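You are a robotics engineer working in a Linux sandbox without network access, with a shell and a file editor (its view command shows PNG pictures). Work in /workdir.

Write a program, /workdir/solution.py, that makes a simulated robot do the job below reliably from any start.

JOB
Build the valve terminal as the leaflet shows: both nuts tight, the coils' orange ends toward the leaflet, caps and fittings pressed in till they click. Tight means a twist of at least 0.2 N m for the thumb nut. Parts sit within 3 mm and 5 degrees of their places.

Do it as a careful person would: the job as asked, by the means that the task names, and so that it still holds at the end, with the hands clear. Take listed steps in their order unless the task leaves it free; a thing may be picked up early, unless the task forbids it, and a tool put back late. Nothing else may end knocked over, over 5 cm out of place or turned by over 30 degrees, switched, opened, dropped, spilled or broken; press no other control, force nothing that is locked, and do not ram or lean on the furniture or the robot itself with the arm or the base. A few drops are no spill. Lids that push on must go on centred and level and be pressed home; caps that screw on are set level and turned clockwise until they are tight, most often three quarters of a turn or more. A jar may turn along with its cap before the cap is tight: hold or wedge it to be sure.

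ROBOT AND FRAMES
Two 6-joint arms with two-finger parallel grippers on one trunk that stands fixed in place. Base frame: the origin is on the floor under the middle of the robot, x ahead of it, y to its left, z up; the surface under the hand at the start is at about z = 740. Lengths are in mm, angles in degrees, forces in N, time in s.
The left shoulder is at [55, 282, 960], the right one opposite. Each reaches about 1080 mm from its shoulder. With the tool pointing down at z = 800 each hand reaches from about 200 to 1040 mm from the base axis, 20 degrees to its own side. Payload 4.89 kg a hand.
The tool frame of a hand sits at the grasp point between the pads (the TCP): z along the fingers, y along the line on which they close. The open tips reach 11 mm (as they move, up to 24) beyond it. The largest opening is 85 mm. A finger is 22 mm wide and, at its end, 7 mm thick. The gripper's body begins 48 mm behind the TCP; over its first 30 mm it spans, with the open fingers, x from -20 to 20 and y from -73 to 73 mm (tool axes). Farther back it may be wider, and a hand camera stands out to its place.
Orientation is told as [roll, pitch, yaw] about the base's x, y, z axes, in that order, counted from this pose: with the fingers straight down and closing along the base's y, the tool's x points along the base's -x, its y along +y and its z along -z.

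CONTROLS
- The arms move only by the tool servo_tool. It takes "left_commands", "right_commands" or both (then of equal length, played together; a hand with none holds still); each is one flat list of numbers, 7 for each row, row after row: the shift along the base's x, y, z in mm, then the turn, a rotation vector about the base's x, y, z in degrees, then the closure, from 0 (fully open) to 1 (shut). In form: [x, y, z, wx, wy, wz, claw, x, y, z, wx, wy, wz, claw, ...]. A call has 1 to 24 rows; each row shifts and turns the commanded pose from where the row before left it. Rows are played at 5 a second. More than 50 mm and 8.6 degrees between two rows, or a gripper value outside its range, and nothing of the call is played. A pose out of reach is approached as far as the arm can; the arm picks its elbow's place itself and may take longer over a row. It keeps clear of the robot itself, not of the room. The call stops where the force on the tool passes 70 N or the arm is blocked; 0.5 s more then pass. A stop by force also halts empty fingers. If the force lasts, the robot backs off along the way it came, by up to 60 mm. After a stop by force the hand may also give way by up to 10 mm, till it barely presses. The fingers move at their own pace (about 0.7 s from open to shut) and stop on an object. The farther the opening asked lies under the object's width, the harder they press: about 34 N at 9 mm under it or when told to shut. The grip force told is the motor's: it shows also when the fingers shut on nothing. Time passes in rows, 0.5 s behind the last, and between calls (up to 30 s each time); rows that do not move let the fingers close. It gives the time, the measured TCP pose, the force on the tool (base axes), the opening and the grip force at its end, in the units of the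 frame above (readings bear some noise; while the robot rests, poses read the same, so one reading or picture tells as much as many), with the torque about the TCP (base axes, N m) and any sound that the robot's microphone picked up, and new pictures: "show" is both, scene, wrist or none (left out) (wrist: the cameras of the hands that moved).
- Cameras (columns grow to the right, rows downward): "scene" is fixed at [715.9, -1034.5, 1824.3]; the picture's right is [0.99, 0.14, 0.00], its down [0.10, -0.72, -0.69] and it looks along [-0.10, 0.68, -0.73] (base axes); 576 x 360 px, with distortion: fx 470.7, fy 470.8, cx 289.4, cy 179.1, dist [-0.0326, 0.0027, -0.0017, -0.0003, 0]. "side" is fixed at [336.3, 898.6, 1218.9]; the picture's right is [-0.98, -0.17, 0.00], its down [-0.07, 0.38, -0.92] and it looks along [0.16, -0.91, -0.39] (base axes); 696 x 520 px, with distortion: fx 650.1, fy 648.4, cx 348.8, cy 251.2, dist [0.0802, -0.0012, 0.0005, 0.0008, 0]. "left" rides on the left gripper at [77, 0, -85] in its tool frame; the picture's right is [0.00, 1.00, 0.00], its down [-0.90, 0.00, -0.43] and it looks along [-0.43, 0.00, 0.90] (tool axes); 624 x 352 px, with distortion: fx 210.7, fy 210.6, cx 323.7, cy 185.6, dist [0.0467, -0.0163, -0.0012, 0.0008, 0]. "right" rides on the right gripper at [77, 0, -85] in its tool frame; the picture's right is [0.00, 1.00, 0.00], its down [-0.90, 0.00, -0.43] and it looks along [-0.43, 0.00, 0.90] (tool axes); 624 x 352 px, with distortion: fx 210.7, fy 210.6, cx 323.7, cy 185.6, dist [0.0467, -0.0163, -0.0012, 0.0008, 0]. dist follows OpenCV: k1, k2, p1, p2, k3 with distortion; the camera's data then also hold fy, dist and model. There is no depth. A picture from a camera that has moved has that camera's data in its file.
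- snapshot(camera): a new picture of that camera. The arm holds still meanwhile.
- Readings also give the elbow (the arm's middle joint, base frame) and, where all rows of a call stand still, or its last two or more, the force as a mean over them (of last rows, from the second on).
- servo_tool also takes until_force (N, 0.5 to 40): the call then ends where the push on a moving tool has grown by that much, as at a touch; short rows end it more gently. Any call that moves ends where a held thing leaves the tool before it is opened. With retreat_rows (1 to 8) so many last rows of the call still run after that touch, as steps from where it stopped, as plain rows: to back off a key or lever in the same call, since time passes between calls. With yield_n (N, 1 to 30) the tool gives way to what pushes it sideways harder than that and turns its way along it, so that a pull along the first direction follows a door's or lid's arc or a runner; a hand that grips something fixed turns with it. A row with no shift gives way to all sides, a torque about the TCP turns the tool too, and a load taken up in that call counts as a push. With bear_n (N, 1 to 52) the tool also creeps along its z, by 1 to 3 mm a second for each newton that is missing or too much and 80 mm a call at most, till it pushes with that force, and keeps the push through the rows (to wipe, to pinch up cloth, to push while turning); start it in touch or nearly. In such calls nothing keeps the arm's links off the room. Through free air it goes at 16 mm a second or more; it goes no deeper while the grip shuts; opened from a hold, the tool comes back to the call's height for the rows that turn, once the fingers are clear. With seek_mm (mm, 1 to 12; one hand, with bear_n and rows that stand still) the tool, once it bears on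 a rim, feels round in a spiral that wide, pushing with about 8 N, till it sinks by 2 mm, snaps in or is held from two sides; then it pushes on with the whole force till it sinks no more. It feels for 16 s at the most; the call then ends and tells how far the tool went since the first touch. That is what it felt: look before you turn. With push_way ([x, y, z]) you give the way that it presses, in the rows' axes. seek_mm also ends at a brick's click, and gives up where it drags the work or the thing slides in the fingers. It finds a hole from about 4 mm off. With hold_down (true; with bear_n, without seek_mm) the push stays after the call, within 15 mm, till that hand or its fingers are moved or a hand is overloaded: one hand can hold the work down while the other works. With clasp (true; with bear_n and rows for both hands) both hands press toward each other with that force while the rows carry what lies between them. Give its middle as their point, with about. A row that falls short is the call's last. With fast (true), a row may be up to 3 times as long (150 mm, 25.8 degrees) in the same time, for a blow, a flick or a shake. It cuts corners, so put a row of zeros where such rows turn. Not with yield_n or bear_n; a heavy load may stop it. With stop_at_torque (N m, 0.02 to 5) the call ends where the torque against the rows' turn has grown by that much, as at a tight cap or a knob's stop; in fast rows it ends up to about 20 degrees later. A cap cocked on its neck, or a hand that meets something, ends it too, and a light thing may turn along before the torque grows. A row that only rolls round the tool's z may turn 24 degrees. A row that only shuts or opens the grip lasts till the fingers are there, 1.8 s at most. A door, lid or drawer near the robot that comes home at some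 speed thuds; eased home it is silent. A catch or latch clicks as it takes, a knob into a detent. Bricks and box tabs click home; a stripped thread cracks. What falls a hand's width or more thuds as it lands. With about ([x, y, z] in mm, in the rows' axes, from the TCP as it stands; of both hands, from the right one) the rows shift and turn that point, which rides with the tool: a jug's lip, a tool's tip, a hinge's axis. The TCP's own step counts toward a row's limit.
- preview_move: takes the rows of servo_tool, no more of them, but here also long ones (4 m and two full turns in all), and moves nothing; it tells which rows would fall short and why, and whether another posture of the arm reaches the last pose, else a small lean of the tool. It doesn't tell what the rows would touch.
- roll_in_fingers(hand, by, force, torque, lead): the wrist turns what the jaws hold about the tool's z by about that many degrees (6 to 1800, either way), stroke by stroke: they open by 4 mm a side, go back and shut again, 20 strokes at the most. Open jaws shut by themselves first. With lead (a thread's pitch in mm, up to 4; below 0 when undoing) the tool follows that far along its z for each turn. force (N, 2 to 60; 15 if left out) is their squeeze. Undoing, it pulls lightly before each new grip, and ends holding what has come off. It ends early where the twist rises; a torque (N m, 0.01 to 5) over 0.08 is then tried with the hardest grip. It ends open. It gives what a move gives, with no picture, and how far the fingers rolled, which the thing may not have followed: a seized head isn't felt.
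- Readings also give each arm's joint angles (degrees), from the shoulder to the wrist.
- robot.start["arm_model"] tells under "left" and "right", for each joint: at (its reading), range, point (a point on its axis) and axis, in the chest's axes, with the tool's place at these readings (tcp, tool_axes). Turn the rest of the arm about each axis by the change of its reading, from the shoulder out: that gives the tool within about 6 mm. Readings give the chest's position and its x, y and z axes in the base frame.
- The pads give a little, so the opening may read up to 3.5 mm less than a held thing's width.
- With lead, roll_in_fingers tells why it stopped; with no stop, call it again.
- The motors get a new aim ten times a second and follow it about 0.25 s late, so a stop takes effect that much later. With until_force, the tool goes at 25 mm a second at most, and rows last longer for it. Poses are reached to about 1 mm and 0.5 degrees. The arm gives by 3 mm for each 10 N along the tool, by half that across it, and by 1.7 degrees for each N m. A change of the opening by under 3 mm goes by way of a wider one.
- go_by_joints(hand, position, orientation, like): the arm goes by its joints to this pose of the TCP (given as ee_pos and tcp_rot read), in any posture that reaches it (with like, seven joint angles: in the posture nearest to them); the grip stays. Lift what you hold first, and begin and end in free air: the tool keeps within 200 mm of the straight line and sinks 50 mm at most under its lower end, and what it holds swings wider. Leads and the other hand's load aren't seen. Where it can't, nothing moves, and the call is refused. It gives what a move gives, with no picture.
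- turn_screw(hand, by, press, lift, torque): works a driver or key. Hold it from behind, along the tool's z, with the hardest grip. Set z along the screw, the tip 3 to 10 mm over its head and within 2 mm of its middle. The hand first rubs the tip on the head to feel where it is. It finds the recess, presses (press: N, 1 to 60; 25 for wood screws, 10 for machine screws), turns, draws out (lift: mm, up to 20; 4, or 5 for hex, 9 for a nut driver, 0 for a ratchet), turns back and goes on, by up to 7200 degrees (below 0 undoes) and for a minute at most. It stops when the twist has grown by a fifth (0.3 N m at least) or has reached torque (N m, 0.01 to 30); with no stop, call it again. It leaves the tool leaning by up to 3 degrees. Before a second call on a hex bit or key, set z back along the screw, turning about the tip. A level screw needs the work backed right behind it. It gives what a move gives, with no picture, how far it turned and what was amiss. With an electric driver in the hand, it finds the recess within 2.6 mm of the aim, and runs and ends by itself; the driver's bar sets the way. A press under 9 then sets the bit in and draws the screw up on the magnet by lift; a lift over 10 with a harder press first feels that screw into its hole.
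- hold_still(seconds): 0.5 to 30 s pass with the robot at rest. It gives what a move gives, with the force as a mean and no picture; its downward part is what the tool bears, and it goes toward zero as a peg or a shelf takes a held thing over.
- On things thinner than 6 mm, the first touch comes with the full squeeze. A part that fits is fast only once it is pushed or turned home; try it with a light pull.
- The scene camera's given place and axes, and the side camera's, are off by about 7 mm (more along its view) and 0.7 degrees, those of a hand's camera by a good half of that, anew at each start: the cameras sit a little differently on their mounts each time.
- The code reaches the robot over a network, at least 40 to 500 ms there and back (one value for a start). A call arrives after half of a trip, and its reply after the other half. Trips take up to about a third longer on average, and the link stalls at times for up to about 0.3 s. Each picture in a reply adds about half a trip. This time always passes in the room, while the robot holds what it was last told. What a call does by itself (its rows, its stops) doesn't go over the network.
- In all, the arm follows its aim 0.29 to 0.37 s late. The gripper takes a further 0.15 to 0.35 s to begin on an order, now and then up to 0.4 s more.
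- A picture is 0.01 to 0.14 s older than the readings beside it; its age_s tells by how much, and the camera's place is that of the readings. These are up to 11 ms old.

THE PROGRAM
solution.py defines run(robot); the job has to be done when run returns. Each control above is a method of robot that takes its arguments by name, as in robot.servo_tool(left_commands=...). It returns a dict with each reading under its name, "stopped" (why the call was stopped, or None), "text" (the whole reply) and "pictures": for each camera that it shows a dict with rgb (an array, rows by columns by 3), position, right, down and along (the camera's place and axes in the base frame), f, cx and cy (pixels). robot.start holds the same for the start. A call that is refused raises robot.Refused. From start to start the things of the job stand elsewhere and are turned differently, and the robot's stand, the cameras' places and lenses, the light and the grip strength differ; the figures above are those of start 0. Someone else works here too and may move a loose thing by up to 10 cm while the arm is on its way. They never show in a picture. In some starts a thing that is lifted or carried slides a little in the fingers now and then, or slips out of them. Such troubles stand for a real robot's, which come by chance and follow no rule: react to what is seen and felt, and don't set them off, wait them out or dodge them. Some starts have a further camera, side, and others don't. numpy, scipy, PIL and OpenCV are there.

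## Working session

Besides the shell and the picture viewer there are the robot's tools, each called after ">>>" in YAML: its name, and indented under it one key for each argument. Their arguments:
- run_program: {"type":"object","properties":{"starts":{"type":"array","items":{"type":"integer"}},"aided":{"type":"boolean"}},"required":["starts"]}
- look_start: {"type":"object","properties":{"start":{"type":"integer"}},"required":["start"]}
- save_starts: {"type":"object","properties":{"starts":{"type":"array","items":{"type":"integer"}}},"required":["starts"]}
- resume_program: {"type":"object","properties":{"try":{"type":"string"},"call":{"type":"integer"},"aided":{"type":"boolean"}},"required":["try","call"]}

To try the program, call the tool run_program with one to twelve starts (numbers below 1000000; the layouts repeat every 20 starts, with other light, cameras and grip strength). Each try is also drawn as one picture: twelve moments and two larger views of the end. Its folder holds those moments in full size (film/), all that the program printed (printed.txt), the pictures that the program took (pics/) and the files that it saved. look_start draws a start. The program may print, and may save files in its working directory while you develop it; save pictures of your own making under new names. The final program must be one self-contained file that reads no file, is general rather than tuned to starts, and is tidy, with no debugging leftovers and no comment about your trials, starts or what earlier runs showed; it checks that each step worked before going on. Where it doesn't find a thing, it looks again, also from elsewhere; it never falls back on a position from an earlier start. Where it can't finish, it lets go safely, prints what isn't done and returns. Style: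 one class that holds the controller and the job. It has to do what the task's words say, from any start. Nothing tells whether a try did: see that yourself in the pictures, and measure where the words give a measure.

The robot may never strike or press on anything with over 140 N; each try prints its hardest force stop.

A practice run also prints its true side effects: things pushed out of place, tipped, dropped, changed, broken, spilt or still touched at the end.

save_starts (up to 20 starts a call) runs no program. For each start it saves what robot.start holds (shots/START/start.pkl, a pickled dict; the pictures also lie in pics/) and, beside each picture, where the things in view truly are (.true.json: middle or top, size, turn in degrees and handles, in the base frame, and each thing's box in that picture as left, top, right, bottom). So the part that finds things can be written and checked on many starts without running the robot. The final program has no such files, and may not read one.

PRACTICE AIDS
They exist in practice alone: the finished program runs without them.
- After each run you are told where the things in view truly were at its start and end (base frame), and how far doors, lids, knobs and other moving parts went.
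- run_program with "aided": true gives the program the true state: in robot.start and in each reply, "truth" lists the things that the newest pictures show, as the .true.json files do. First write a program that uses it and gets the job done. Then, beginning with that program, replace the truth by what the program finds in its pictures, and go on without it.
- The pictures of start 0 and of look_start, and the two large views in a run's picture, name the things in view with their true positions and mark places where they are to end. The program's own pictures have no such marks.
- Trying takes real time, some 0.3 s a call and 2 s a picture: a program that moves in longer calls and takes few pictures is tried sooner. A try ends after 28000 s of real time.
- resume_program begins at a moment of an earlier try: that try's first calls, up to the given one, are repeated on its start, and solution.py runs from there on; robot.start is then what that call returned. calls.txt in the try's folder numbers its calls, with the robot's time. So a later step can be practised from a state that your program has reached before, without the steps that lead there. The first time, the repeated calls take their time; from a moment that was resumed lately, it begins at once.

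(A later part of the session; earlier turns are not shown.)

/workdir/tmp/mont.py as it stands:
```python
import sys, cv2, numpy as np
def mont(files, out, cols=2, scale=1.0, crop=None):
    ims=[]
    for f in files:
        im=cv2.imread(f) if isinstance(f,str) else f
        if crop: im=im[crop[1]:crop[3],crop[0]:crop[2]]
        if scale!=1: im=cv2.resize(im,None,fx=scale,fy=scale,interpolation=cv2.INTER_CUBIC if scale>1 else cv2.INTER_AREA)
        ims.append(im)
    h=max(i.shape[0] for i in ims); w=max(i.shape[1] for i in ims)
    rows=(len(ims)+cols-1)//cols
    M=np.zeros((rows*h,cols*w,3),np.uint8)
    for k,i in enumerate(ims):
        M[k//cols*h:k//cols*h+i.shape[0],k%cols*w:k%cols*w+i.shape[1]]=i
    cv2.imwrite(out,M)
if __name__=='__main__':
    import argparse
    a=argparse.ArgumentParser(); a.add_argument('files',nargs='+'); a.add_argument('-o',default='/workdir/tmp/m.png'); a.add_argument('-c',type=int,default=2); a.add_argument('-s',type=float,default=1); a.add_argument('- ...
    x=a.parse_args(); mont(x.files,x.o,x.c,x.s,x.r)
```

>>> run_program:
  starts: [0]
  aided: true

```text
start 0: the program ran to its end; ended at 38 s after 17 calls; force stops 0; side effects: none; picture: runs/003_start0/film.png
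truly, at the start (base frame, mm): blue solenoid valve middle [582.0, 278.0, 776.0], turned -90.0 degrees; solenoid coil middle [579.0, -382.0, 757.0], turned -171.0 degrees; white solenoid valve middle [382.0, 173.0, 772.0], turned 15.0 degrees; solenoid coil middle [538.0, -471.0, 753.0], turned 66.0 degrees; white solenoid valve middle [700.0, 246.0, 776.0], turned 103.0 degrees; solenoid coil middle [384.0, -253.0, 753.0], turned 72.0 degrees; blue solenoid valve middle [521.0, 390.0, 772.0], turned 39.0 degrees; solenoid coil middle [446.0, -486.0, 753.0], turned -146.0 degrees; clamp bar middle [619.0, -81.0, 745.0], turned -84.0 degrees; red coil cap middle [633.0, 92.0, 747.0], turned -11.0 degrees; red coil cap middle [633.0, 138.0, 747.0], turned 161.0 degrees; red coil cap middle [428.0, -189.0, 747.0], turned -126.0 degrees; red coil cap middle [433.0, -35.0, 747.0], turned -33.0 degrees; thumb nut middle [636.0, -249.0, 747.0], turned -180.0 degrees; thumb nut middle [728.0, -226.0, 751.0], turned -147.0 degrees; exhaust silencer middle [786.0, -371.0, 765.0], turned -48.0 degrees
truly, at the end (base frame, mm): blue solenoid valve middle [582.0, 278.0, 776.0], turned -90.0 degrees; solenoid coil middle [579.0, -382.0, 757.0], turned -171.0 degrees; white solenoid valve middle [382.0, 173.0, 772.0], turned 15.0 degrees; solenoid coil middle [538.0, -471.0, 753.0], turned 66.0 degrees; white solenoid valve middle [700.0, 246.0, 776.0], turned 103.0 degrees; solenoid coil middle [384.0, -253.0, 753.0], turned 72.0 degrees; blue solenoid valve middle [521.0, 390.0, 772.0], turned 39.0 degrees; solenoid coil middle [446.0, -486.0, 753.0], turned -146.0 degrees; clamp bar middle [619.0, -81.0, 745.0], turned -84.0 degrees; red coil cap middle [633.0, 92.0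, 747.0], turned -11.0 degrees; red coil cap middle [633.0, 138.0, 747.0], turned 161.0 degrees; red coil cap middle [428.0, -189.0, 747.0], turned -126.0 degrees; red coil cap middle [433.0, -35.0, 747.0], turned -33.0 degrees; thumb nut middle [636.0, -249.0, 747.0], turned -180.0 degrees; thumb nut middle [728.0, -226.0, 751.0], turned -147.0 degrees; exhaust silencer middle [786.0, -371.0, 765.0], turned -48.0 degrees
, 90.0, -15.2]
left_elbow: [-6.7, 395.2, 1379.6]
right_ee_pos: [779.4, -56.2, 1011.0]
right_tcp_rot: [0.2, -34.5, -0.1]
right_force: [0.0, -0.1, 0.1]
right_torque: [0.02, -0.01, -0.01]
right_grip_width: 85.2
right_finger_force: 0.0
right_joint angles: [20.7, 33.0, 0.0, 81.1, 146.9, 101.4, 17.4]
right_elbow: [275.6, -334.0, 1316.5]
right joints allow a turn about the tool's z of: [150.0, -190.0]
chest position: [-0.1, 0.1, 959.9]
chest axes: [[1.0, 0.0, 0.0], [0.0, 1.0, 0.0], [0.0, 0.0, 1.0]]
5.5558366775512695
dict_keys(['stopped', 'text', 'clock', 'left_ee_pos', 'left_tcp_rot', 'left_force', 'left_torque', 'left_grip_width', 'left_finger_force', 'left_joint angles', 'left_elbow', 'right_ee_pos', 'right_tcp_rot', 'right_force', 'right_torque', 'right_grip_width', 'right_finger_force', 'right_joint angles', 'right_elbow', "right joints allow a turn about the tool's z of", 'chest position', 'chest axes', 'truth', 'pictures'])
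 right t=7.7 [871.5, -152.8, 1001.7] [-0.4, -34.4, 0.2] F [0.7, -0.2, -0.2] T [0.01, -0.03, 0.0] w 85.2 0.0 stop: None
9.318560123443604
 right t=9.7 [873.1, 43.5, 1001.7] [0.1, -34.6, -0.3] F [0.0, 0.0, -0.6] T [-0.04, -0.03, 0.02] w 85.2 0.0 stop: None
12.428131103515625
 right t=11.2 [816.0, 44.9, 910.6] [0.4, -34.5, 0.2] F [0.0, -0.2, -0.4] T [-0.02, -0.01, -0.05] w 85.2 0.1 stop: None
15.011688470840454
 right t=13.2 [816.8, -154.6, 904.6] [0.0, -34.5, -0.2] F [0.7, -0.5, 0.3] T [0.01, 0.03, 0.02] w 85.2 0.1 stop: None
18.08866786956787
 right t=17.6 [559.0, -56.7, 899.3] [0.1, 0.4, 0.0] F [-0.9, -0.5, -0.6] T [0.01, -0.01, 0.0] w 85.2 0.0 stop: None
 right t=20.1 [541.7, -178.9, 848.6] [0.1, 0.4, 0.0] F [0.7, 0.1, 0.6] T [-0.01, 0.0, 0.01] w 85.2 0.1 stop: None
 right t=22.5 [538.6, -60.9, 850.3] [0.2, -0.1, -0.1] F [-0.7, -0.7, -0.5] T [0.02, -0.03, 0.0] w 85.2 0.1 stop: None
 right t=24.1 [540.1, 60.4, 848.4] [-0.5, -0.2, 0.5] F [0.7, 0.4, 0.6] T [-0.01, 0.0, 0.04] w 85.2 0.1 stop: None
 right t=28.3 [781.4, -400.0, 863.2] [0.2, 0.0, -0.4] F [-0.9, 0.1, 0.8] T [-0.01, 0.01, 0.04] w 85.2 0.0 stop: None
 right t=30.2 [560.8, -418.4, 830.3] [0.2, -0.1, 0.0] F [0.0, -0.1, -0.4] T [0.02, 0.02, 0.01] w 85.2 0.0 stop: None
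 right t=32.9 [599.4, -254.4, 829.1] [-0.3, 0.0, 0.1] F [0.3, 0.5, 0.3] T [-0.01, 0.02, -0.01] w 85.2 0.0 stop: None
 left t=37.4 [598.3, 268.9, 859.1] [0.0, 0.1, 0.0] F [-0.2, 0.4, -0.2] T [-0.02, -0.04, 0.02] w 85.3 0.2 stop: None
taken dict_keys(['stopped', 'text', 'taken', 'truth', 'pictures'])
49.79073691368103
```

```bash
cd /workdir/runs/003_start0; ls . pics film; head -30 printed.txt; cat calls.txt | cut -c1-200
```

```text
.:
calls.txt
film
film.png
pics
printed.txt
solution.py

film:
00_0s.png
01_5s.png
02_5s.png
03_11s.png
04_18s.png
05_18s.png
06_24s.png
07_24s.png
08_30s.png
09_37s.png
10_37s.png
11_38s.png

pics:
000_left.json
000_left.png
000_right.json
000_right.png
000_scene.json
000_scene.png
000_side.json
000_side.png
002_right.json
002_right.png
004_right.json
004_right.png
005_right.json
005_right.png
006_right.json
006_right.png
008_right.json
008_right.png
010_right.json
010_right.png
012_right.json
012_right.png
013_right.json
013_right.png
014_right.json
014_right.png
016_right.json
016_right.png
017_right.json
017_right.png
019_right.json
019_right.png
021_left.json
021_left.png
023_left.json
023_left.png
/workdir/runs/003_start0 ['.link', 'solution.py', 'printed.txt', 'pics'] 2 ['Refused', 'start']
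 left t=1.8 [499.0, 400.8, 1099.7] [-0.2, -0.2, 0.0] F [0.1, 0.1, -1.3] T [0.01, -0.01, 0.01] w 85.3 0.0 stop: None
clock: 1.8
left_ee_pos: [499.0, 400.8, 1099.7]
left_tcp_rot: [-0.2, -0.2, 0.0]
left_force: [0.1, 0.1, -1.3]
left_torque: [0.01, -0.01, 0.01]
left_grip_width: 85.3
left_finger_force: 0.0
left_joint angles: [-15.4, -9.8, 0.0, 105.3, 95.6, 89.8, -15.4]
left_elbow: [-9.0, 393.3, 1378.8]
right_ee_pos: [595.4, -317.6, 1012.6]
right_tcp_rot: [0.0, 0.0, 0.0]
right_force: [0.4, 0.5, 0.3]
right_torque: [-0.03, 0.0, 0.02]
right_grip_width: 85.2
right_finger_force: 0.0
right_joint angles: [-3.4, 7.7, 0.0, 101.1, 108.8, 90.0, -3.4]
right_elbow: [119.7, -414.3, 1378.6]
left joints allow a turn about the tool's z of: [160.0, -190.0]
chest position: [-0.1, 0.1, 959.9]
chest axes: [[1.0, 0.0001, -0.0001], [-0.0001, 1.0, 0.0], [0.0001, 0.0, 1.0]]
1.6655783653259277
 right t=5.1 [779.4, -56.2, 1011.0] [0.2, -34.5, -0.1] F [0.0, -0.1, 0.1] T [0.02, -0.01, -0.01] w 85.2 0.0 stop: None
clock: 5.1
left_ee_pos: [499.4, 400.6, 1099.8]
left_tcp_rot: [0.0, 0.0, 0.0]
left_force: [-0.6, -0.2, 0.6]
left_torque: [0.04, -0.01, 0.01]
left_grip_width: 85.3
1 1.8 s servo_tool
2 5.1 s servo_tool
3 7.7 s servo_tool
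4 9.7 s servo_tool
5 11.2 s servo_tool
6 13.2 s servo_tool
7 15.1 s servo_tool
8 17.6 s servo_tool
9 20.1 s servo_tool
10 22.5 s servo_tool
11 24.1 s servo_tool
12 28.3 s servo_tool
13 30.2 s servo_tool
14 32.9 s servo_tool
15 35.0 s servo_tool
16 37.4 s servo_tool
17 37.7 s snapshot
```

```bash
cd /workdir; python3 - <<'E'
import cv2,sys
sys.path.insert(0,'tmp'); from mont import mont
d='runs/003_start0/pics/'
mont([cv2.imread(d+f'{k:03d}_right.png')[::-1,::-1] for k in (2,4,5,6,8)],'tmp/a.png',2,1.5)
mont([cv2.imread(d+f'{k:03d}_right.png') for k in (10,12,13,14,16,17,19)]+[d+'021_left.png'],'tmp/b.png',2,1.5)
E
```

```text
(no output)
```

View /workdir/tmp/a.png

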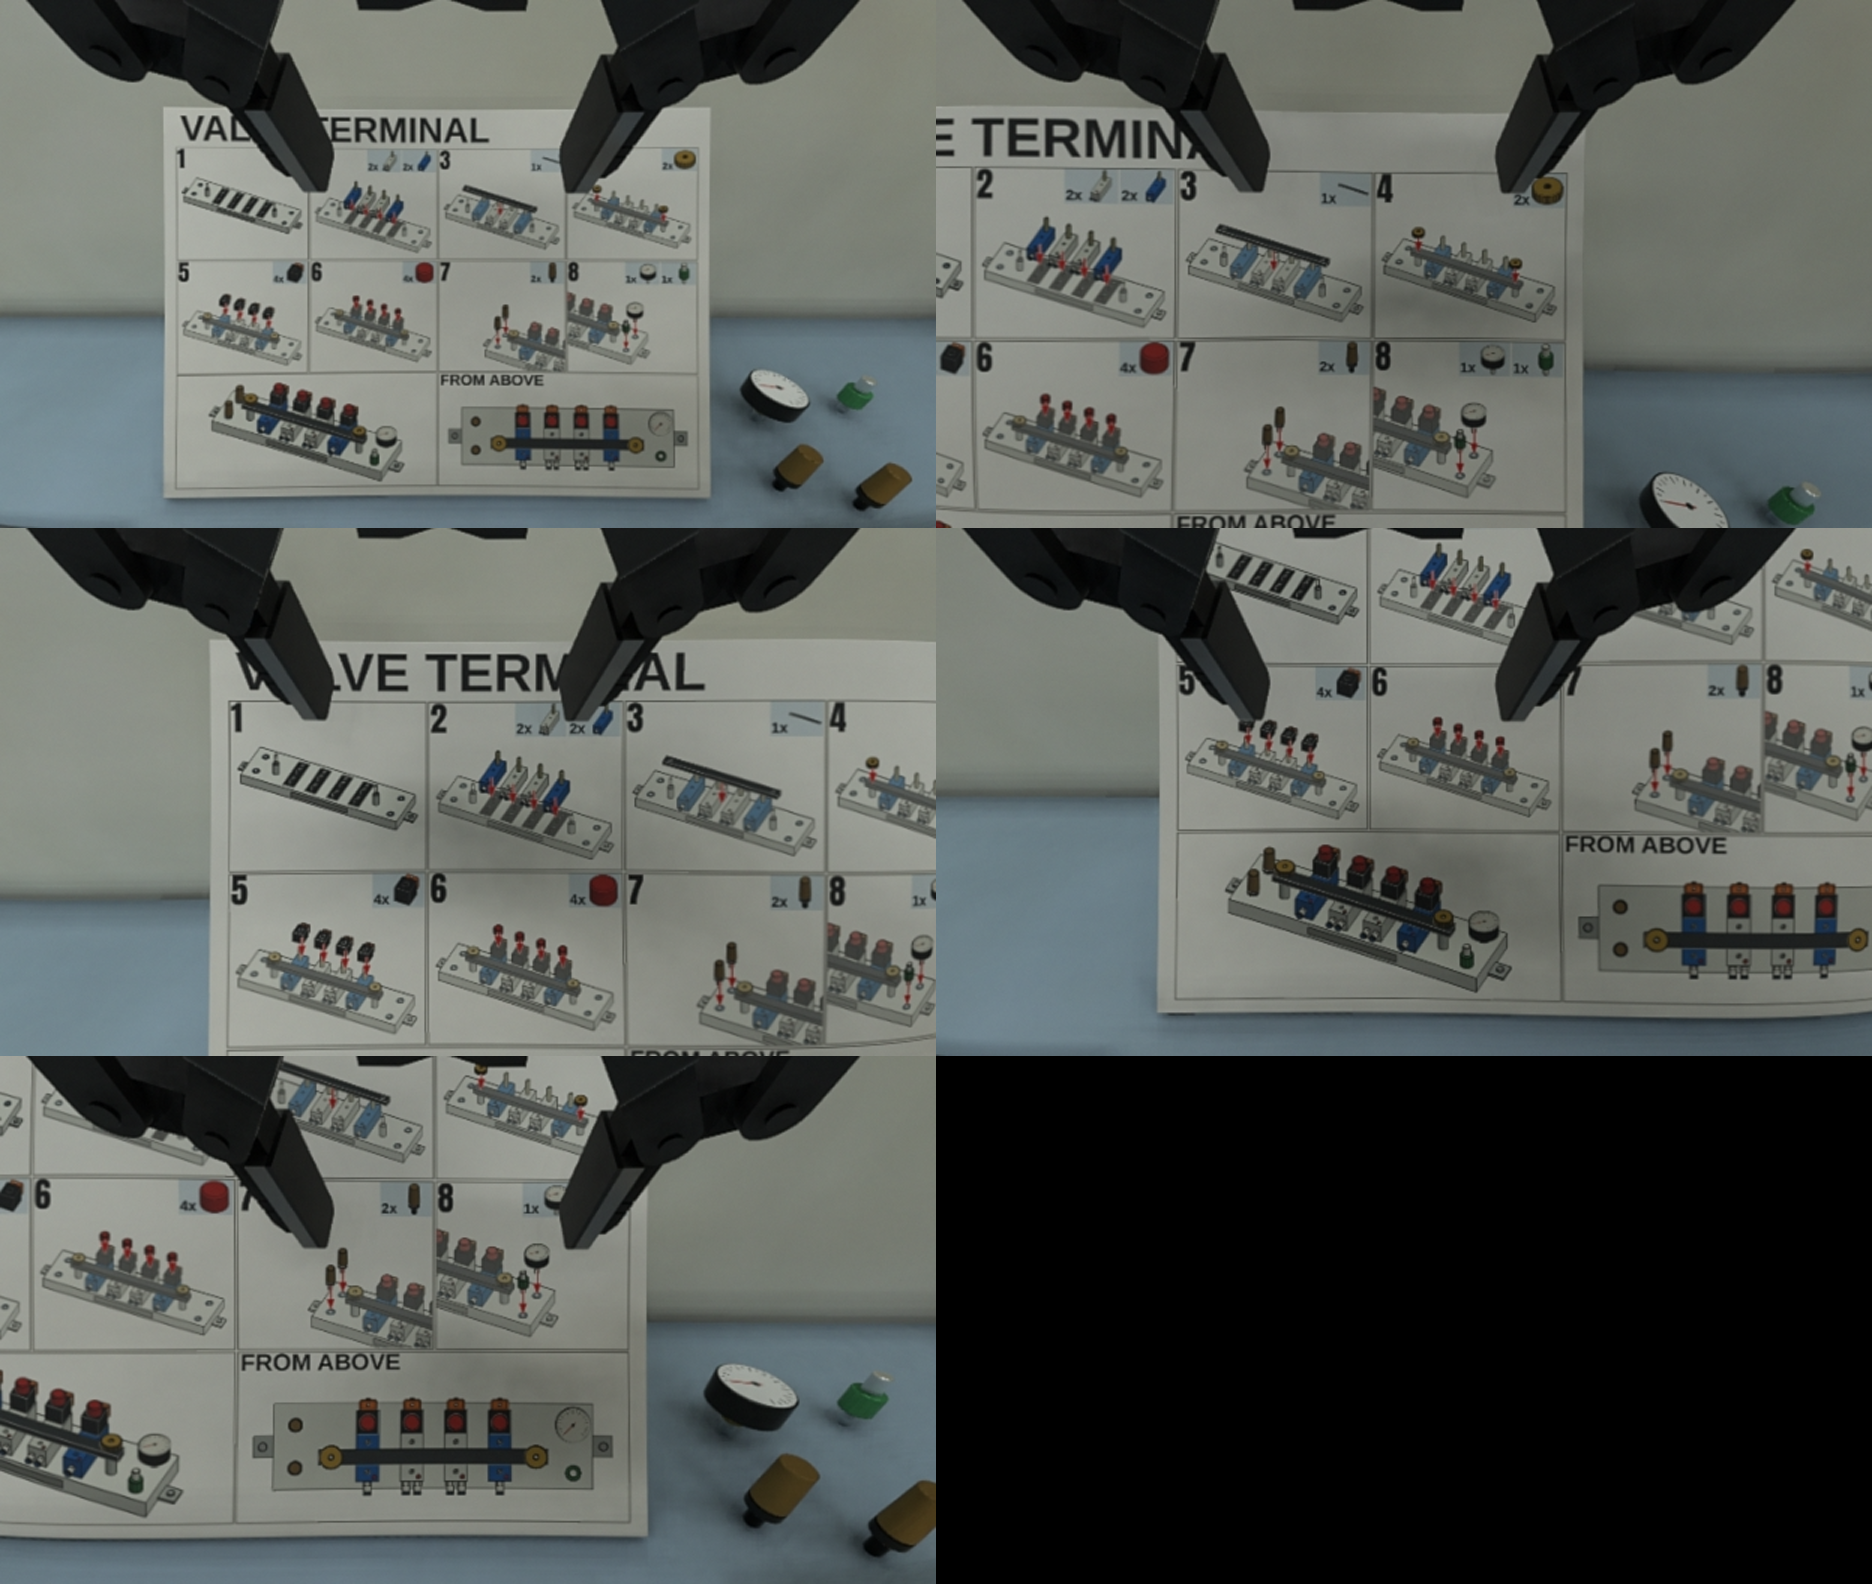

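View /workdir/tmp/b.png

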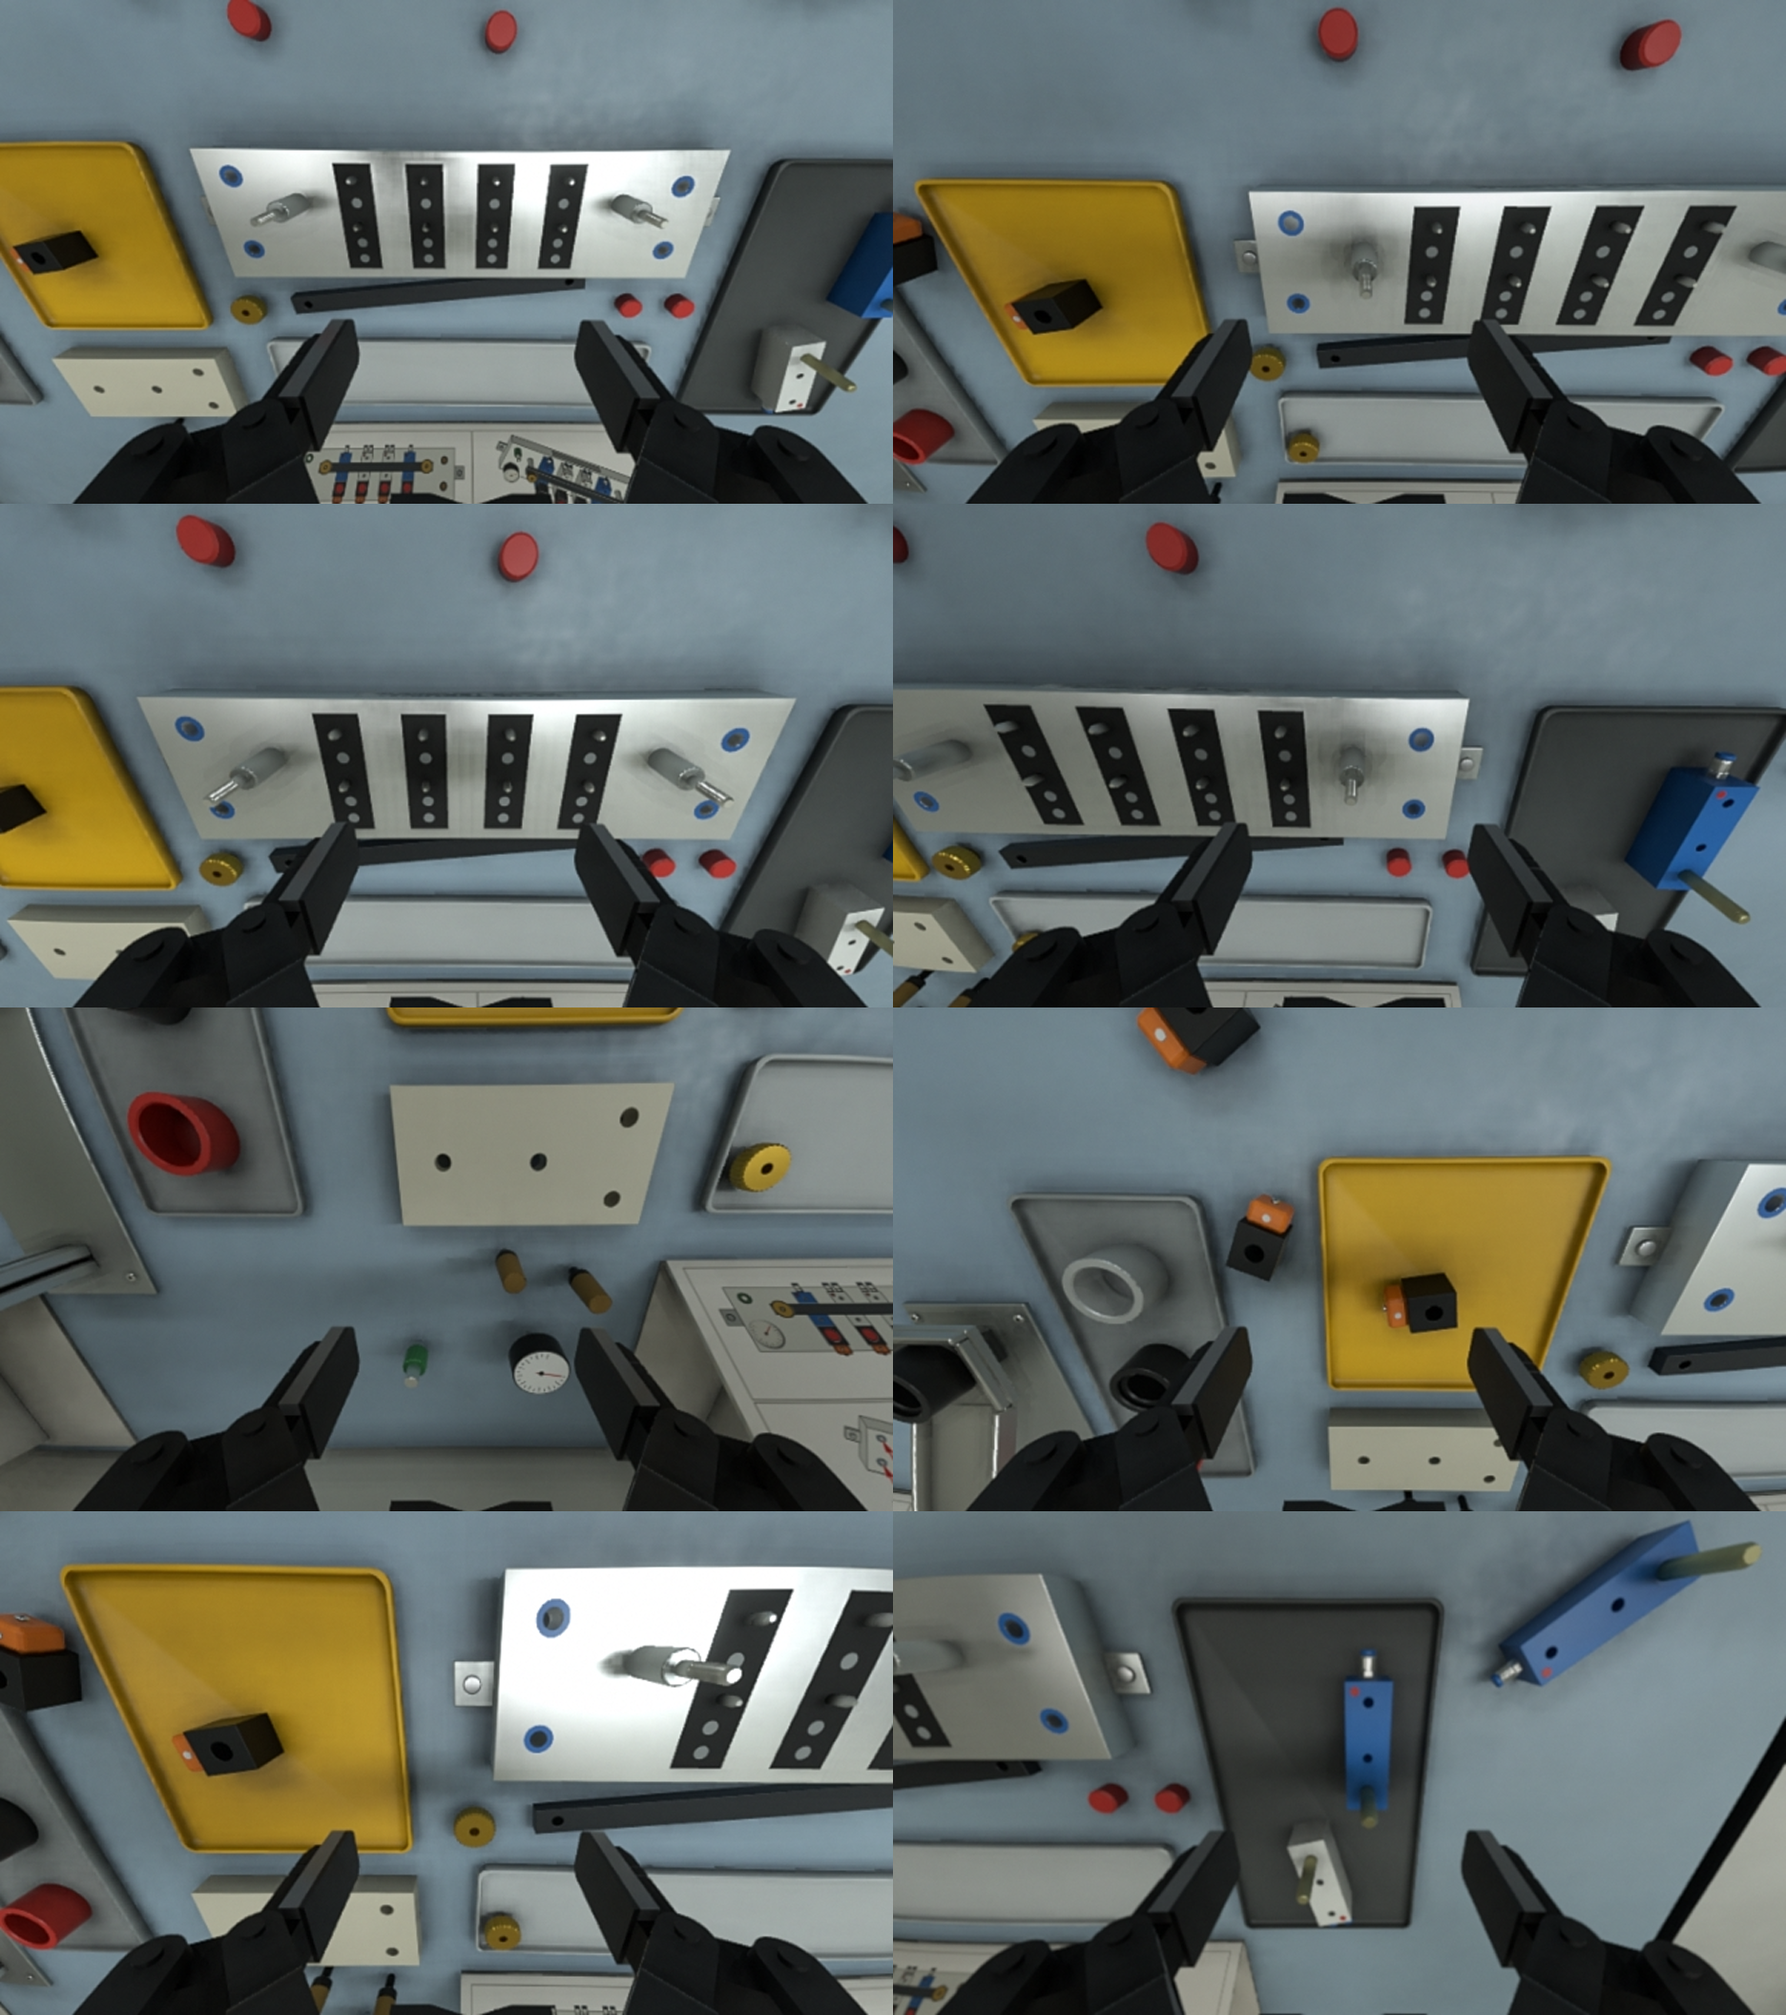

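```bash
cd /workdir
cat > dev/base.py <<'E'
import time, os, json, pickle
import numpy as np, cv2
from scipy.spatial.transform import Rotation as Rot
R0 = np.diag([-1.0, 1.0, -1.0])
CAMT = np.array([77, 0, -85.]); CAMA = np.array([-.4308, 0, .9025])
def rpy(r=0, p=0, y=0):
    return Rot.from_euler('xyz', [r, p, y], degrees=True).as_matrix() @ R0
class B:
    def __init__(s, robot):
        s.r = robot; s.last = robot.start
        s.claw = {h: float(np.clip(1 - robot.start[h + '_grip_width'] / 85.3, 0, 1)) for h in ('left', 'right')}
        s.cmd = {h: s.pose(h) for h in ('left', 'right')}
        s.n = 0
    def pose(s, h):
        return np.array(s.last[h + '_ee_pos']), rpy(*s.last[h + '_tcp_rot'])
    def rep(s, h, tag=''):
        l = s.last
        extra = [x for x in l['text'].split('\n') if not x.startswith(('left', 'right', 'chest', 'clock'))]
        print(tag, h[0], 't=%.1f' % l['clock'], l[h + '_ee_pos'], l[h + '_tcp_rot'], 'e', np.round(l[h + '_ee_pos'] - s.cmd[h][0], 1), 'F', l[h + '_force'], 'T', l[h + '_torque'], 'w', l[h + '_grip_width'], l[h + '_finger_force'], extra or '')
    def servo(s, h, rows, **kw):
        s.last = s.r.servo_tool(**{h + '_commands': [float(v) for r in rows for v in r]}, **kw)
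        s.claw[h] = rows[-1][6]
        p, R = s.cmd[h]
        for r in rows:
            p = p + r[:3]; R = Rot.from_rotvec(r[3:6], degrees=True).as_matrix() @ R
        s.cmd[h] = (p, R)
        if s.last['stopped'] or 'bear_n' in kw or 'yield_n' in kw: s.cmd[h] = s.pose(h)
        return s.last
    def move(s, h, p=None, R=None, claw=None, step=45, rstep=8, still=0, **kw):
        p0, Ra = s.cmd[h]
        p = p0 if p is None else np.array(p, float); R = Ra if R is None else R
        claw = s.claw[h] if claw is None else claw
        d = p - p0; w = Rot.from_matrix(R @ Ra.T).as_rotvec(degrees=True)
        n = int(max(1, np.ceil(np.linalg.norm(d) / step), np.ceil(np.linalg.norm(w) / rstep)))
        rows = [[*(d / n), *(w / n), claw]] * n + [[0, 0, 0, 0, 0, 0, claw]] * still
        while rows:
            k = dict(kw)
            if len(rows) > 24: k.pop('show', None)
            s.servo(h, rows[:24], **k); rows = rows[24:]
            if s.last['stopped']: break
        return s.last
    def snap(s, c, tag=''):
        o = s.r.snapshot(camera=c)
        s.n += 1
        pickle.dump(dict(pic=o['pictures'][c], hand=c, truth=o.get('truth'), read={k: v for k, v in s.last.items() if k not in ('pictures', 'truth', 'arm_model')}), open(f'v{s.n:03d}_{c}_{tag}.pkl', 'wb'))
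        return o['pictures'][c]
    def aim(s, h, target, dist, R, **kw):
        return s.move(h, np.array(target) - R @ (CAMT + dist * CAMA), R, still=2, **kw)
E
cat dev/base.py > solution.py; cat >> solution.py <<'E'
def run(robot):
    b = B(robot)
    M = np.array([556., -70, 765])
    b.move('left', [450, 450, 1050])
    for h, sg in (('right', 1), ('left', -1)):
        for (dy, d, r, p, y) in ((0, 260, 0, 0, 0), (0, 170, 0, 25, 0), (0, 170, 0, -20, 0), (-90, 170, 0, 0, 45), (90, 170, 0, 10, 90), (0, 200, 0, 25, 135), (0, 200, 0, 0, 90), (-60, 170, 20, 0, 0), (60, 170, -20, 0, -45), (0, 200, 0, 10, -90)):
            b.aim(h, M + [0, dy, 0], d + 20, rpy(r, p, y * sg)); b.rep(h); b.snap(h, 'cal')
            if dy == 0 and p == 0:
                b.last = robot.hold_still(seconds=1); b.rep(h, '   still')
        b.move(h, b.cmd[h][0] + [0, 0, 80])
        b.move(h, [450, -450 * sg, 1000], rpy())
    h = 'right'
    b.move(h, [450, -350, 790], claw=1, still=5); b.rep(h, 'shut')
    b.move(h, [450, -350, 750], until_force=3, step=3); b.rep(h, 'touch'); print(b.last['text'])
    b.last = robot.hold_still(seconds=1); b.rep(h, 'still')
    b.move(h, still=2); b.rep(h, 'zero rows')
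    for k in range(3):
        b.move(h, b.cmd[h][0] + [0, 0, -2], still=3); b.rep(h, 'push 2')
    b.move(h, b.cmd[h][0] + [0, 0, 30], still=3); b.rep(h, 'up30')
    b.move(h, [450, -350, 770], still=3); b.rep(h)
    b.servo(h, [[0, 0, 0, 0, 0, 0, 1]] * 10, bear_n=10); b.rep(h, 'bear'); print(b.last['text'])
    b.last = robot.hold_still(seconds=1); b.rep(h, 'still')
    b.move(h, b.cmd[h][0] + [0, 0, 30], still=3); b.rep(h, 'up30')
    for c in (0.2, 0.4, 0.5, 0.6, 0.7, 0.8, 0.9):
        b.move(h, claw=c, still=1); b.rep(h, 'claw %.1f' % c)
    print(robot.preview_move(right_commands=[600, 0, 0, 0, 0, 0, 0]))
    print(robot.preview_move(right_commands=[100, 0, 0, 0, 0, 100, 0, 0, 0, 0, 0, 0, 100, 0]))
    R = rpy(0, -34.5, 0)
    b.move(h, [600, -200, 1000], R, claw=0)
    n = np.array([-.866, 0, .5]); u = np.array([.5, 0, .866]); o = np.array([797, -55, 742.])
    b.aim(h, o + 70 * u + [0, -100, 0], 150, R); b.snap(h, 'leaf')
    b.aim(h, o + 70 * u + [0, 100, 0], 150, R); b.snap(h, 'leaf')
E
```

```text
(no output)
```

>>> run_program:
  starts: [0]

```text
start 0: the program ran to its end; ended at 122 s after 75 calls; force stops 0; side effects: none; picture: runs/004_start0/film.png
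truly, at the start (base frame, mm): blue solenoid valve middle [582.0, 278.0, 776.0], turned -90.0 degrees; solenoid coil middle [579.0, -382.0, 757.0], turned -171.0 degrees; white solenoid valve middle [382.0, 173.0, 772.0], turned 15.0 degrees; solenoid coil middle [538.0, -471.0, 753.0], turned 66.0 degrees; white solenoid valve middle [700.0, 246.0, 776.0], turned 103.0 degrees; solenoid coil middle [384.0, -253.0, 753.0], turned 72.0 degrees; blue solenoid valve middle [521.0, 390.0, 772.0], turned 39.0 degrees; solenoid coil middle [446.0, -486.0, 753.0], turned -146.0 degrees; clamp bar middle [619.0, -81.0, 745.0], turned -84.0 degrees; red coil cap middle [633.0, 92.0, 747.0], turned -11.0 degrees; red coil cap middle [633.0, 138.0, 747.0], turned 161.0 degrees; red coil cap middle [428.0, -189.0, 747.0], turned -126.0 degrees; red coil cap middle [433.0, -35.0, 747.0], turned -33.0 degrees; thumb nut middle [636.0, -249.0, 747.0], turned -180.0 degrees; thumb nut middle [728.0, -226.0, 751.0], turned -147.0 degrees; exhaust silencer middle [786.0, -371.0, 765.0], turned -48.0 degrees
truly, at the end (base frame, mm): blue solenoid valve middle [582.0, 278.0, 776.0], turned -90.0 degrees; solenoid coil middle [579.0, -382.0, 757.0], turned -171.0 degrees; white solenoid valve middle [382.0, 173.0, 772.0], turned 15.0 degrees; solenoid coil middle [538.0, -471.0, 753.0], turned 66.0 degrees; white solenoid valve middle [700.0, 246.0, 776.0], turned 103.0 degrees; solenoid coil middle [384.0, -253.0, 753.0], turned 72.0 degrees; blue solenoid valve middle [521.0, 390.0, 772.0], turned 39.0 degrees; solenoid coil middle [446.0, -486.0, 753.0], turned -146.0 degrees; clamp bar middle [619.0, -81.0, 745.0], turned -84.0 degrees; red coil cap middle [633.0, 92.0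, 747.0], turned -11.0 degrees; red coil cap middle [633.0, 138.0, 747.0], turned 161.0 degrees; red coil cap middle [428.0, -189.0, 747.0], turned -126.0 degrees; red coil cap middle [433.0, -35.0, 747.0], turned -33.0 degrees; thumb nut middle [636.0, -249.0, 747.0], turned -180.0 degrees; thumb nut middle [728.0, -226.0, 751.0], turned -147.0 degrees; exhaust silencer middle [786.0, -371.0, 765.0], turned -48.0 degrees
4.1]
left_elbow: [-28.8, 371.7, 1373.6]
right_ee_pos: [449.8, -349.4, 763.8]
right_tcp_rot: [-0.1, -0.1, -0.2]
right_force: [-2.3, -1.0, 8.0]
right_mean force: [-1.58, 0.17, 7.75]
right_torque: [-0.01, 0.12, 0.01]
right_grip_width: 0.0
right_finger_force: 27.3
right_joint angles: [-9.5, 16.6, 0.0, 140.8, 157.5, 90.1, -9.2]
right_elbow: [179.8, -434.6, 1367.1]
right joints allow a turn about the tool's z of: [180.0, -160.0]
chest position: [-0.3, 0.2, 959.9]
chest axes: [[1.0, 0.0, 0.0002], [0.0, 1.0, -0.0001], [-0.0002, 0.0001, 1.0]]
still r t=100.1 [449.8, -349.4, 763.8] [-0.1, -0.1, -0.2] e [0. 0. 0.] F [-2.2, 0.1, 9.7] T [-0.01, 0.12, -0.03] w 0.0 28.0 
up30 r t=101.7 [449.3, -349.3, 791.0] [-0.1, -0.2, -0.2] e [-0.5  0.1 -2.8] F [-0.2, 0.7, 0.6] T [0.0, 0.02, -0.01] w 0.0 27.7 
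claw 0.2 r t=103.8 [449.3, -349.3, 791.0] [-0.1, -0.2, 0.2] e [-0.5  0.1 -2.8] F [0.2, -0.3, 0.4] T [0.02, -0.01, 0.02] w 68.8 0.1 
claw 0.4 r t=105.7 [449.3, -349.3, 791.0] [-0.1, -0.2, 0.2] e [-0.5  0.1 -2.8] F [0.5, -0.3, -1.2] T [0.0, 0.0, -0.02] w 51.8 0.1 
claw 0.5 r t=107.3 [449.3, -349.3, 791.0] [-0.1, -0.2, 0.2] e [-0.5  0.1 -2.8] F [-0.1, 0.2, 0.8] T [0.01, -0.01, -0.01] w 42.8 0.1 
claw 0.6 r t=109.0 [449.3, -349.3, 791.0] [-0.1, -0.2, 0.2] e [-0.5  0.1 -2.8] F [0.5, -0.4, -0.3] T [-0.01, 0.05, 0.01] w 33.6 0.1 
claw 0.7 r t=110.6 [449.3, -349.3, 791.0] [-0.1, -0.2, 0.2] e [-0.5  0.1 -2.8] F [0.0, -1.7, -0.1] T [0.04, -0.01, 0.02] w 25.5 0.1 
claw 0.8 r t=112.2 [449.3, -349.3, 791.0] [-0.1, -0.2, 0.2] e [-0.5  0.1 -2.8] F [-0.3, -1.0, -0.2] T [0.01, 0.01, 0.01] w 16.7 0.1 
claw 0.9 r t=113.9 [449.3, -349.3, 791.0] [-0.1, -0.2, 0.2] e [-0.5  0.1 -2.8] F [-0.2, -0.8, 0.6] T [-0.03, 0.0, -0.03] w 9.5 0.1 
{'stopped': None, 'text': 'right hand would fall short: row 1 (row 1: joint 3 at its end (1 is at the shoulder); short by 68.0 mm and 0.0 degrees; no clear posture reaches the last pose from here)', 'right hand would fall short': 'row 1 (row 1: joint 3 at its end (1 is at the shoulder); short by 68.0 mm and 0.0 degrees; no clear posture reaches the last pose from here)', 'pictures': {}}
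{'stopped': None, 'text': 'right hand would fall short: row 2 (row 2: joint 6 at its end (1 is at the shoulder); short by 1.0 mm and 32.0 degrees; another posture of the arm reaches the last pose)', 'right hand would fall short': 'row 2 (row 2: joint 6 at its end (1 is at the shoulder); short by 1.0 mm and 32.0 degrees; another posture of the arm reaches the last pose)', 'pictures': {}}
```

```bash
cd /workdir/runs/004_start0; grep -vE '^(left|right|chest|clock)' printed.txt | head -42 | cut -c1-260; python3 - <<'E'
import pickle,glob,sys,cv2
sys.path.insert(0,'/workdir/tmp'); from mont import mont
fs=sorted(glob.glob('v*leaf.pkl'))
mont([pickle.load(open(f,'rb'))['pic']['rgb'][::-1,::-1,::-1][90:280,130:490].copy() for f in fs],'/workdir/tmp/a.png',1,4)
E
```

```text
 r t=4.8 [511.8, -70.1, 934.0] [0.0, 0.0, 0.0] e [-0.6 -0.1  1.3] F [0.0, -0.1, 0.1] T [0.0, 0.02, -0.03] w 85.2 0.0 
   still r t=6.8 [511.9, -70.3, 934.0] [0.0, 0.0, 0.0] e [-0.5 -0.3  1.3] F [0.7, -0.2, -0.2] T [0.0, 0.0, -0.01] w 85.2 0.1 
 r t=8.8 [587.6, -69.3, 846.1] [0.1, 25.2, 0.2] e [-0.5  0.7  0.7] F [0.2, -0.1, -0.3] T [-0.03, -0.02, 0.03] w 85.2 0.0 
 r t=11.6 [522.0, -70.5, 845.2] [0.1, -19.9, 0.2] e [ 0.1 -0.5  0.6] F [-0.5, -0.1, -1.2] T [0.02, -0.05, -0.04] w 85.2 0.0 
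 r t=14.6 [552.3, -163.4, 852.5] [0.1, -0.2, 44.7] e [-0.3  0.   1. ] F [1.0, 0.2, 0.1] T [-0.02, 0.01, 0.01] w 85.2 0.0 
 r t=17.3 [556.4, 30.2, 852.5] [-0.1, 10.0, 90.1] e [ 0.4 -0.   1.5] F [0.9, -0.3, 0.2] T [-0.03, -0.02, -0.04] w 85.2 0.1 
 r t=20.1 [532.9, -47.9, 876.8] [0.0, 25.0, 135.0] e [-0.6 -0.4  1.4] F [0.1, 0.6, -0.4] T [0.0, -0.03, 0.03] w 85.2 0.1 
 r t=23.0 [555.1, -86.7, 879.9] [0.0, -0.1, 90.2] e [-0.9  1.1  1.4] F [-0.8, 0.1, -0.4] T [0.0, 0.0, 0.02] w 85.2 0.0 
   still r t=25.0 [555.0, -86.6, 879.9] [0.0, -0.1, 90.2] e [-1.   1.2  1.4] F [0.3, 0.9, 0.5] T [0.01, -0.01, 0.02] w 85.2 0.2 
 r t=28.6 [551.1, -159.9, 846.5] [20.2, 0.0, 0.2] e [-0.  -0.3  0.2] F [-0.2, -0.2, -0.9] T [0.01, 0.04, 0.0] w 85.2 0.0 
 r t=31.8 [573.0, 14.2, 846.4] [-20.1, -0.2, -45.1] e [-0.5 -0.1  0.1] F [0.1, -0.3, 0.1] T [-0.02, -0.01, 0.03] w 85.2 0.1 
 r t=34.8 [554.8, -73.0, 880.2] [0.0, 10.1, -90.1] e [-1.2 -0.8  0.3] F [0.4, -0.2, 0.3] T [0.03, -0.01, 0.0] w 85.2 0.1 
 l t=43.2 [511.5, -72.3, 933.2] [0.0, 0.0, 0.0] e [-0.9 -2.3  0.5] F [0.8, -0.3, -0.3] T [0.0, 0.01, 0.0] w 85.3 0.0 
   still l t=45.2 [511.5, -72.0, 933.2] [0.0, 0.0, 0.0] e [-0.9 -2.   0.5] F [0.0, -0.9, -0.4] T [0.03, 0.01, -0.01] w 85.3 0.0 
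 l t=47.3 [587.8, -70.9, 844.4] [-0.2, 24.8, -0.2] e [-0.3 -0.9 -1. ] F [-0.2, 0.0, 0.4] T [0.01, 0.04, -0.01] w 85.3 0.0 
 l t=50.0 [521.4, -70.2, 844.5] [0.1, -20.0, 0.0] e [-0.5 -0.2 -0.1] F [-0.7, -0.1, -0.5] T [0.03, -0.04, 0.0] w 85.3 0.2 
 l t=53.1 [551.9, -156.1, 852.7] [0.0, 0.1, -45.0] e [-0.7  0.5  1.2] F [0.7, 0.0, 0.2] T [-0.01, 0.02, -0.03] w 85.3 0.1 
 l t=55.8 [557.8, 10.0, 851.3] [0.1, 9.9, -89.9] e [1.8 0.2 0.3] F [0.0, -0.4, 0.8] T [0.01, 0.02, 0.01] w 85.3 0.0 
 l t=58.6 [533.9, -93.6, 875.1] [-0.1, 25.2, -134.8] e [ 0.4 -1.1 -0.3] F [-0.3, -0.8, 0.2] T [-0.03, -0.02, 0.0] w 85.3 0.1 
 l t=61.5 [555.6, -53.3, 878.9] [-0.1, 0.0, -90.3] e [-0.4 -1.1  0.4] F [0.2, 0.8, -0.3] T [0.04, -0.02, -0.02] w 85.3 0.2 
   still l t=63.7 [555.6, -53.3, 878.8] [-0.1, 0.1, -90.3] e [-0.4 -1.1  0.3] F [-0.1, -0.2, 0.6] T [0.04, -0.02, 0.04] w 85.3 0.2 
 l t=67.3 [551.1, -159.1, 846.7] [20.1, 0.2, -0.1] e [-0.   0.5  0.4] F [-0.8, 0.8, 0.2] T [-0.01, 0.0, 0.01] w 85.3 0.1 
 l t=70.5 [531.1, 8.8, 845.3] [-20.0, 0.2, 44.9] e [-0.6  1.3 -1. ] F [0.1, 0.8, -0.5] T [0.01, 0.01, 0.0] w 85.3 0.3 
 l t=73.4 [556.5, -66.7, 880.2] [-0.1, 10.2, 90.1] e [0.5 1.1 0.3] F [-0.2, 0.3, -1.0] T [-0.02, -0.01, -0.02] w 85.3 0.1 
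shut r t=81.3 [451.0, -350.6, 790.4] [-0.1, -0.2, -0.2] e [ 1.  -0.6  0.4] F [1.4, 0.5, 1.4] T [-0.01, 0.0, -0.02] w 0.0 27.4 
touch r t=84.2 [450.8, -350.7, 764.0] [-0.1, -0.2, -0.2] e [0. 0. 0.] F [0.7, 0.3, 0.6] T [0.0, -0.07, 0.0] w 0.0 27.6 ["stopped in row 11 (right hand): the force on the tool changed by as much as was asked; the commanded pose now lies on the row's line, as fa
stopped in row 11 (right hand): the force on the tool changed by as much as was asked; the commanded pose now lies on the row's line, as far along as the tool got
still r t=85.9 [450.7, -350.7, 764.0] [-0.1, -0.2, -0.2] e [-0.1  0.   0. ] F [0.3, -0.5, 0.2] T [-0.02, 0.01, -0.02] w 0.0 27.4 
zero rows r t=87.3 [450.7, -350.7, 764.0] [-0.1, -0.2, -0.2] e [-0.1  0.   0. ] F [0.2, 0.4, -0.5] T [-0.02, -0.04, 0.02] w 0.0 27.2 
push 2 r t=89.0 [450.7, -350.7, 764.0] [-0.1, -0.2, -0.2] e [-0.1  0.   2. ] F [-1.3, 0.9, 5.9] T [-0.02, 0.11, 0.01] w 0.0 27.3 
push 2 r t=90.6 [450.7, -350.6, 763.9] [-0.3, -0.1, -0.2] e [-0.1  0.1  3.9] F [-1.7, -2.9, 11.1] T [-0.04, 0.14, 0.0] w 0.0 27.9 
push 2 r t=92.3 [450.7, -350.6, 763.9] [-0.3, -0.1, -0.2] e [-0.1  0.1  5.9] F [-2.9, -2.5, 16.8] T [-0.02, 0.2, 0.02] w 0.0 27.1 
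up30 r t=93.9 [450.4, -349.4, 787.4] [-0.1, -0.2, -0.2] e [-0.4  1.3 -0.6] F [-0.9, -1.3, 0.4] T [-0.03, 0.03, 0.03] w 0.0 27.1 
 r t=95.5 [449.5, -349.6, 771.3] [-0.1, -0.2, -0.2] e [-0.5  0.4  1.3] F [-0.6, -0.8, 0.4] T [0.04, -0.01, -0.01] w 0.0 27.3 
bear r t=98.4 [449.8, -349.4, 763.8] [-0.1, -0.1, -0.2] e [0. 0. 0.] F [-2.3, -1.0, 8.0] T [-0.01, 0.12, 0.01] w 0.0 27.3 
still r t=100.1 [449.8, -349.4, 763.8] [-0.1, -0.1, -0.2] e [0. 0. 0.] F [-2.2, 0.1, 9.7] T [-0.01, 0.12, -0.03] w 0.0 28.0 
up30 r t=101.7 [449.3, -349.3, 791.0] [-0.1, -0.2, -0.2] e [-0.5  0.1 -2.8] F [-0.2, 0.7, 0.6] T [0.0, 0.02, -0.01] w 0.0 27.7 
claw 0.2 r t=103.8 [449.3, -349.3, 791.0] [-0.1, -0.2, 0.2] e [-0.5  0.1 -2.8] F [0.2, -0.3, 0.4] T [0.02, -0.01, 0.02] w 68.8 0.1 
claw 0.4 r t=105.7 [449.3, -349.3, 791.0] [-0.1, -0.2, 0.2] e [-0.5  0.1 -2.8] F [0.5, -0.3, -1.2] T [0.0, 0.0, -0.02] w 51.8 0.1 
claw 0.5 r t=107.3 [449.3, -349.3, 791.0] [-0.1, -0.2, 0.2] e [-0.5  0.1 -2.8] F [-0.1, 0.2, 0.8] T [0.01, -0.01, -0.01] w 42.8 0.1 
claw 0.6 r t=109.0 [449.3, -349.3, 791.0] [-0.1, -0.2, 0.2] e [-0.5  0.1 -2.8] F [0.5, -0.4, -0.3] T [-0.01, 0.05, 0.01] w 33.6 0.1 
claw 0.7 r t=110.6 [449.3, -349.3, 791.0] [-0.1, -0.2, 0.2] e [-0.5  0.1 -2.8] F [0.0, -1.7, -0.1] T [0.04, -0.01, 0.02] w 25.5 0.1 
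```

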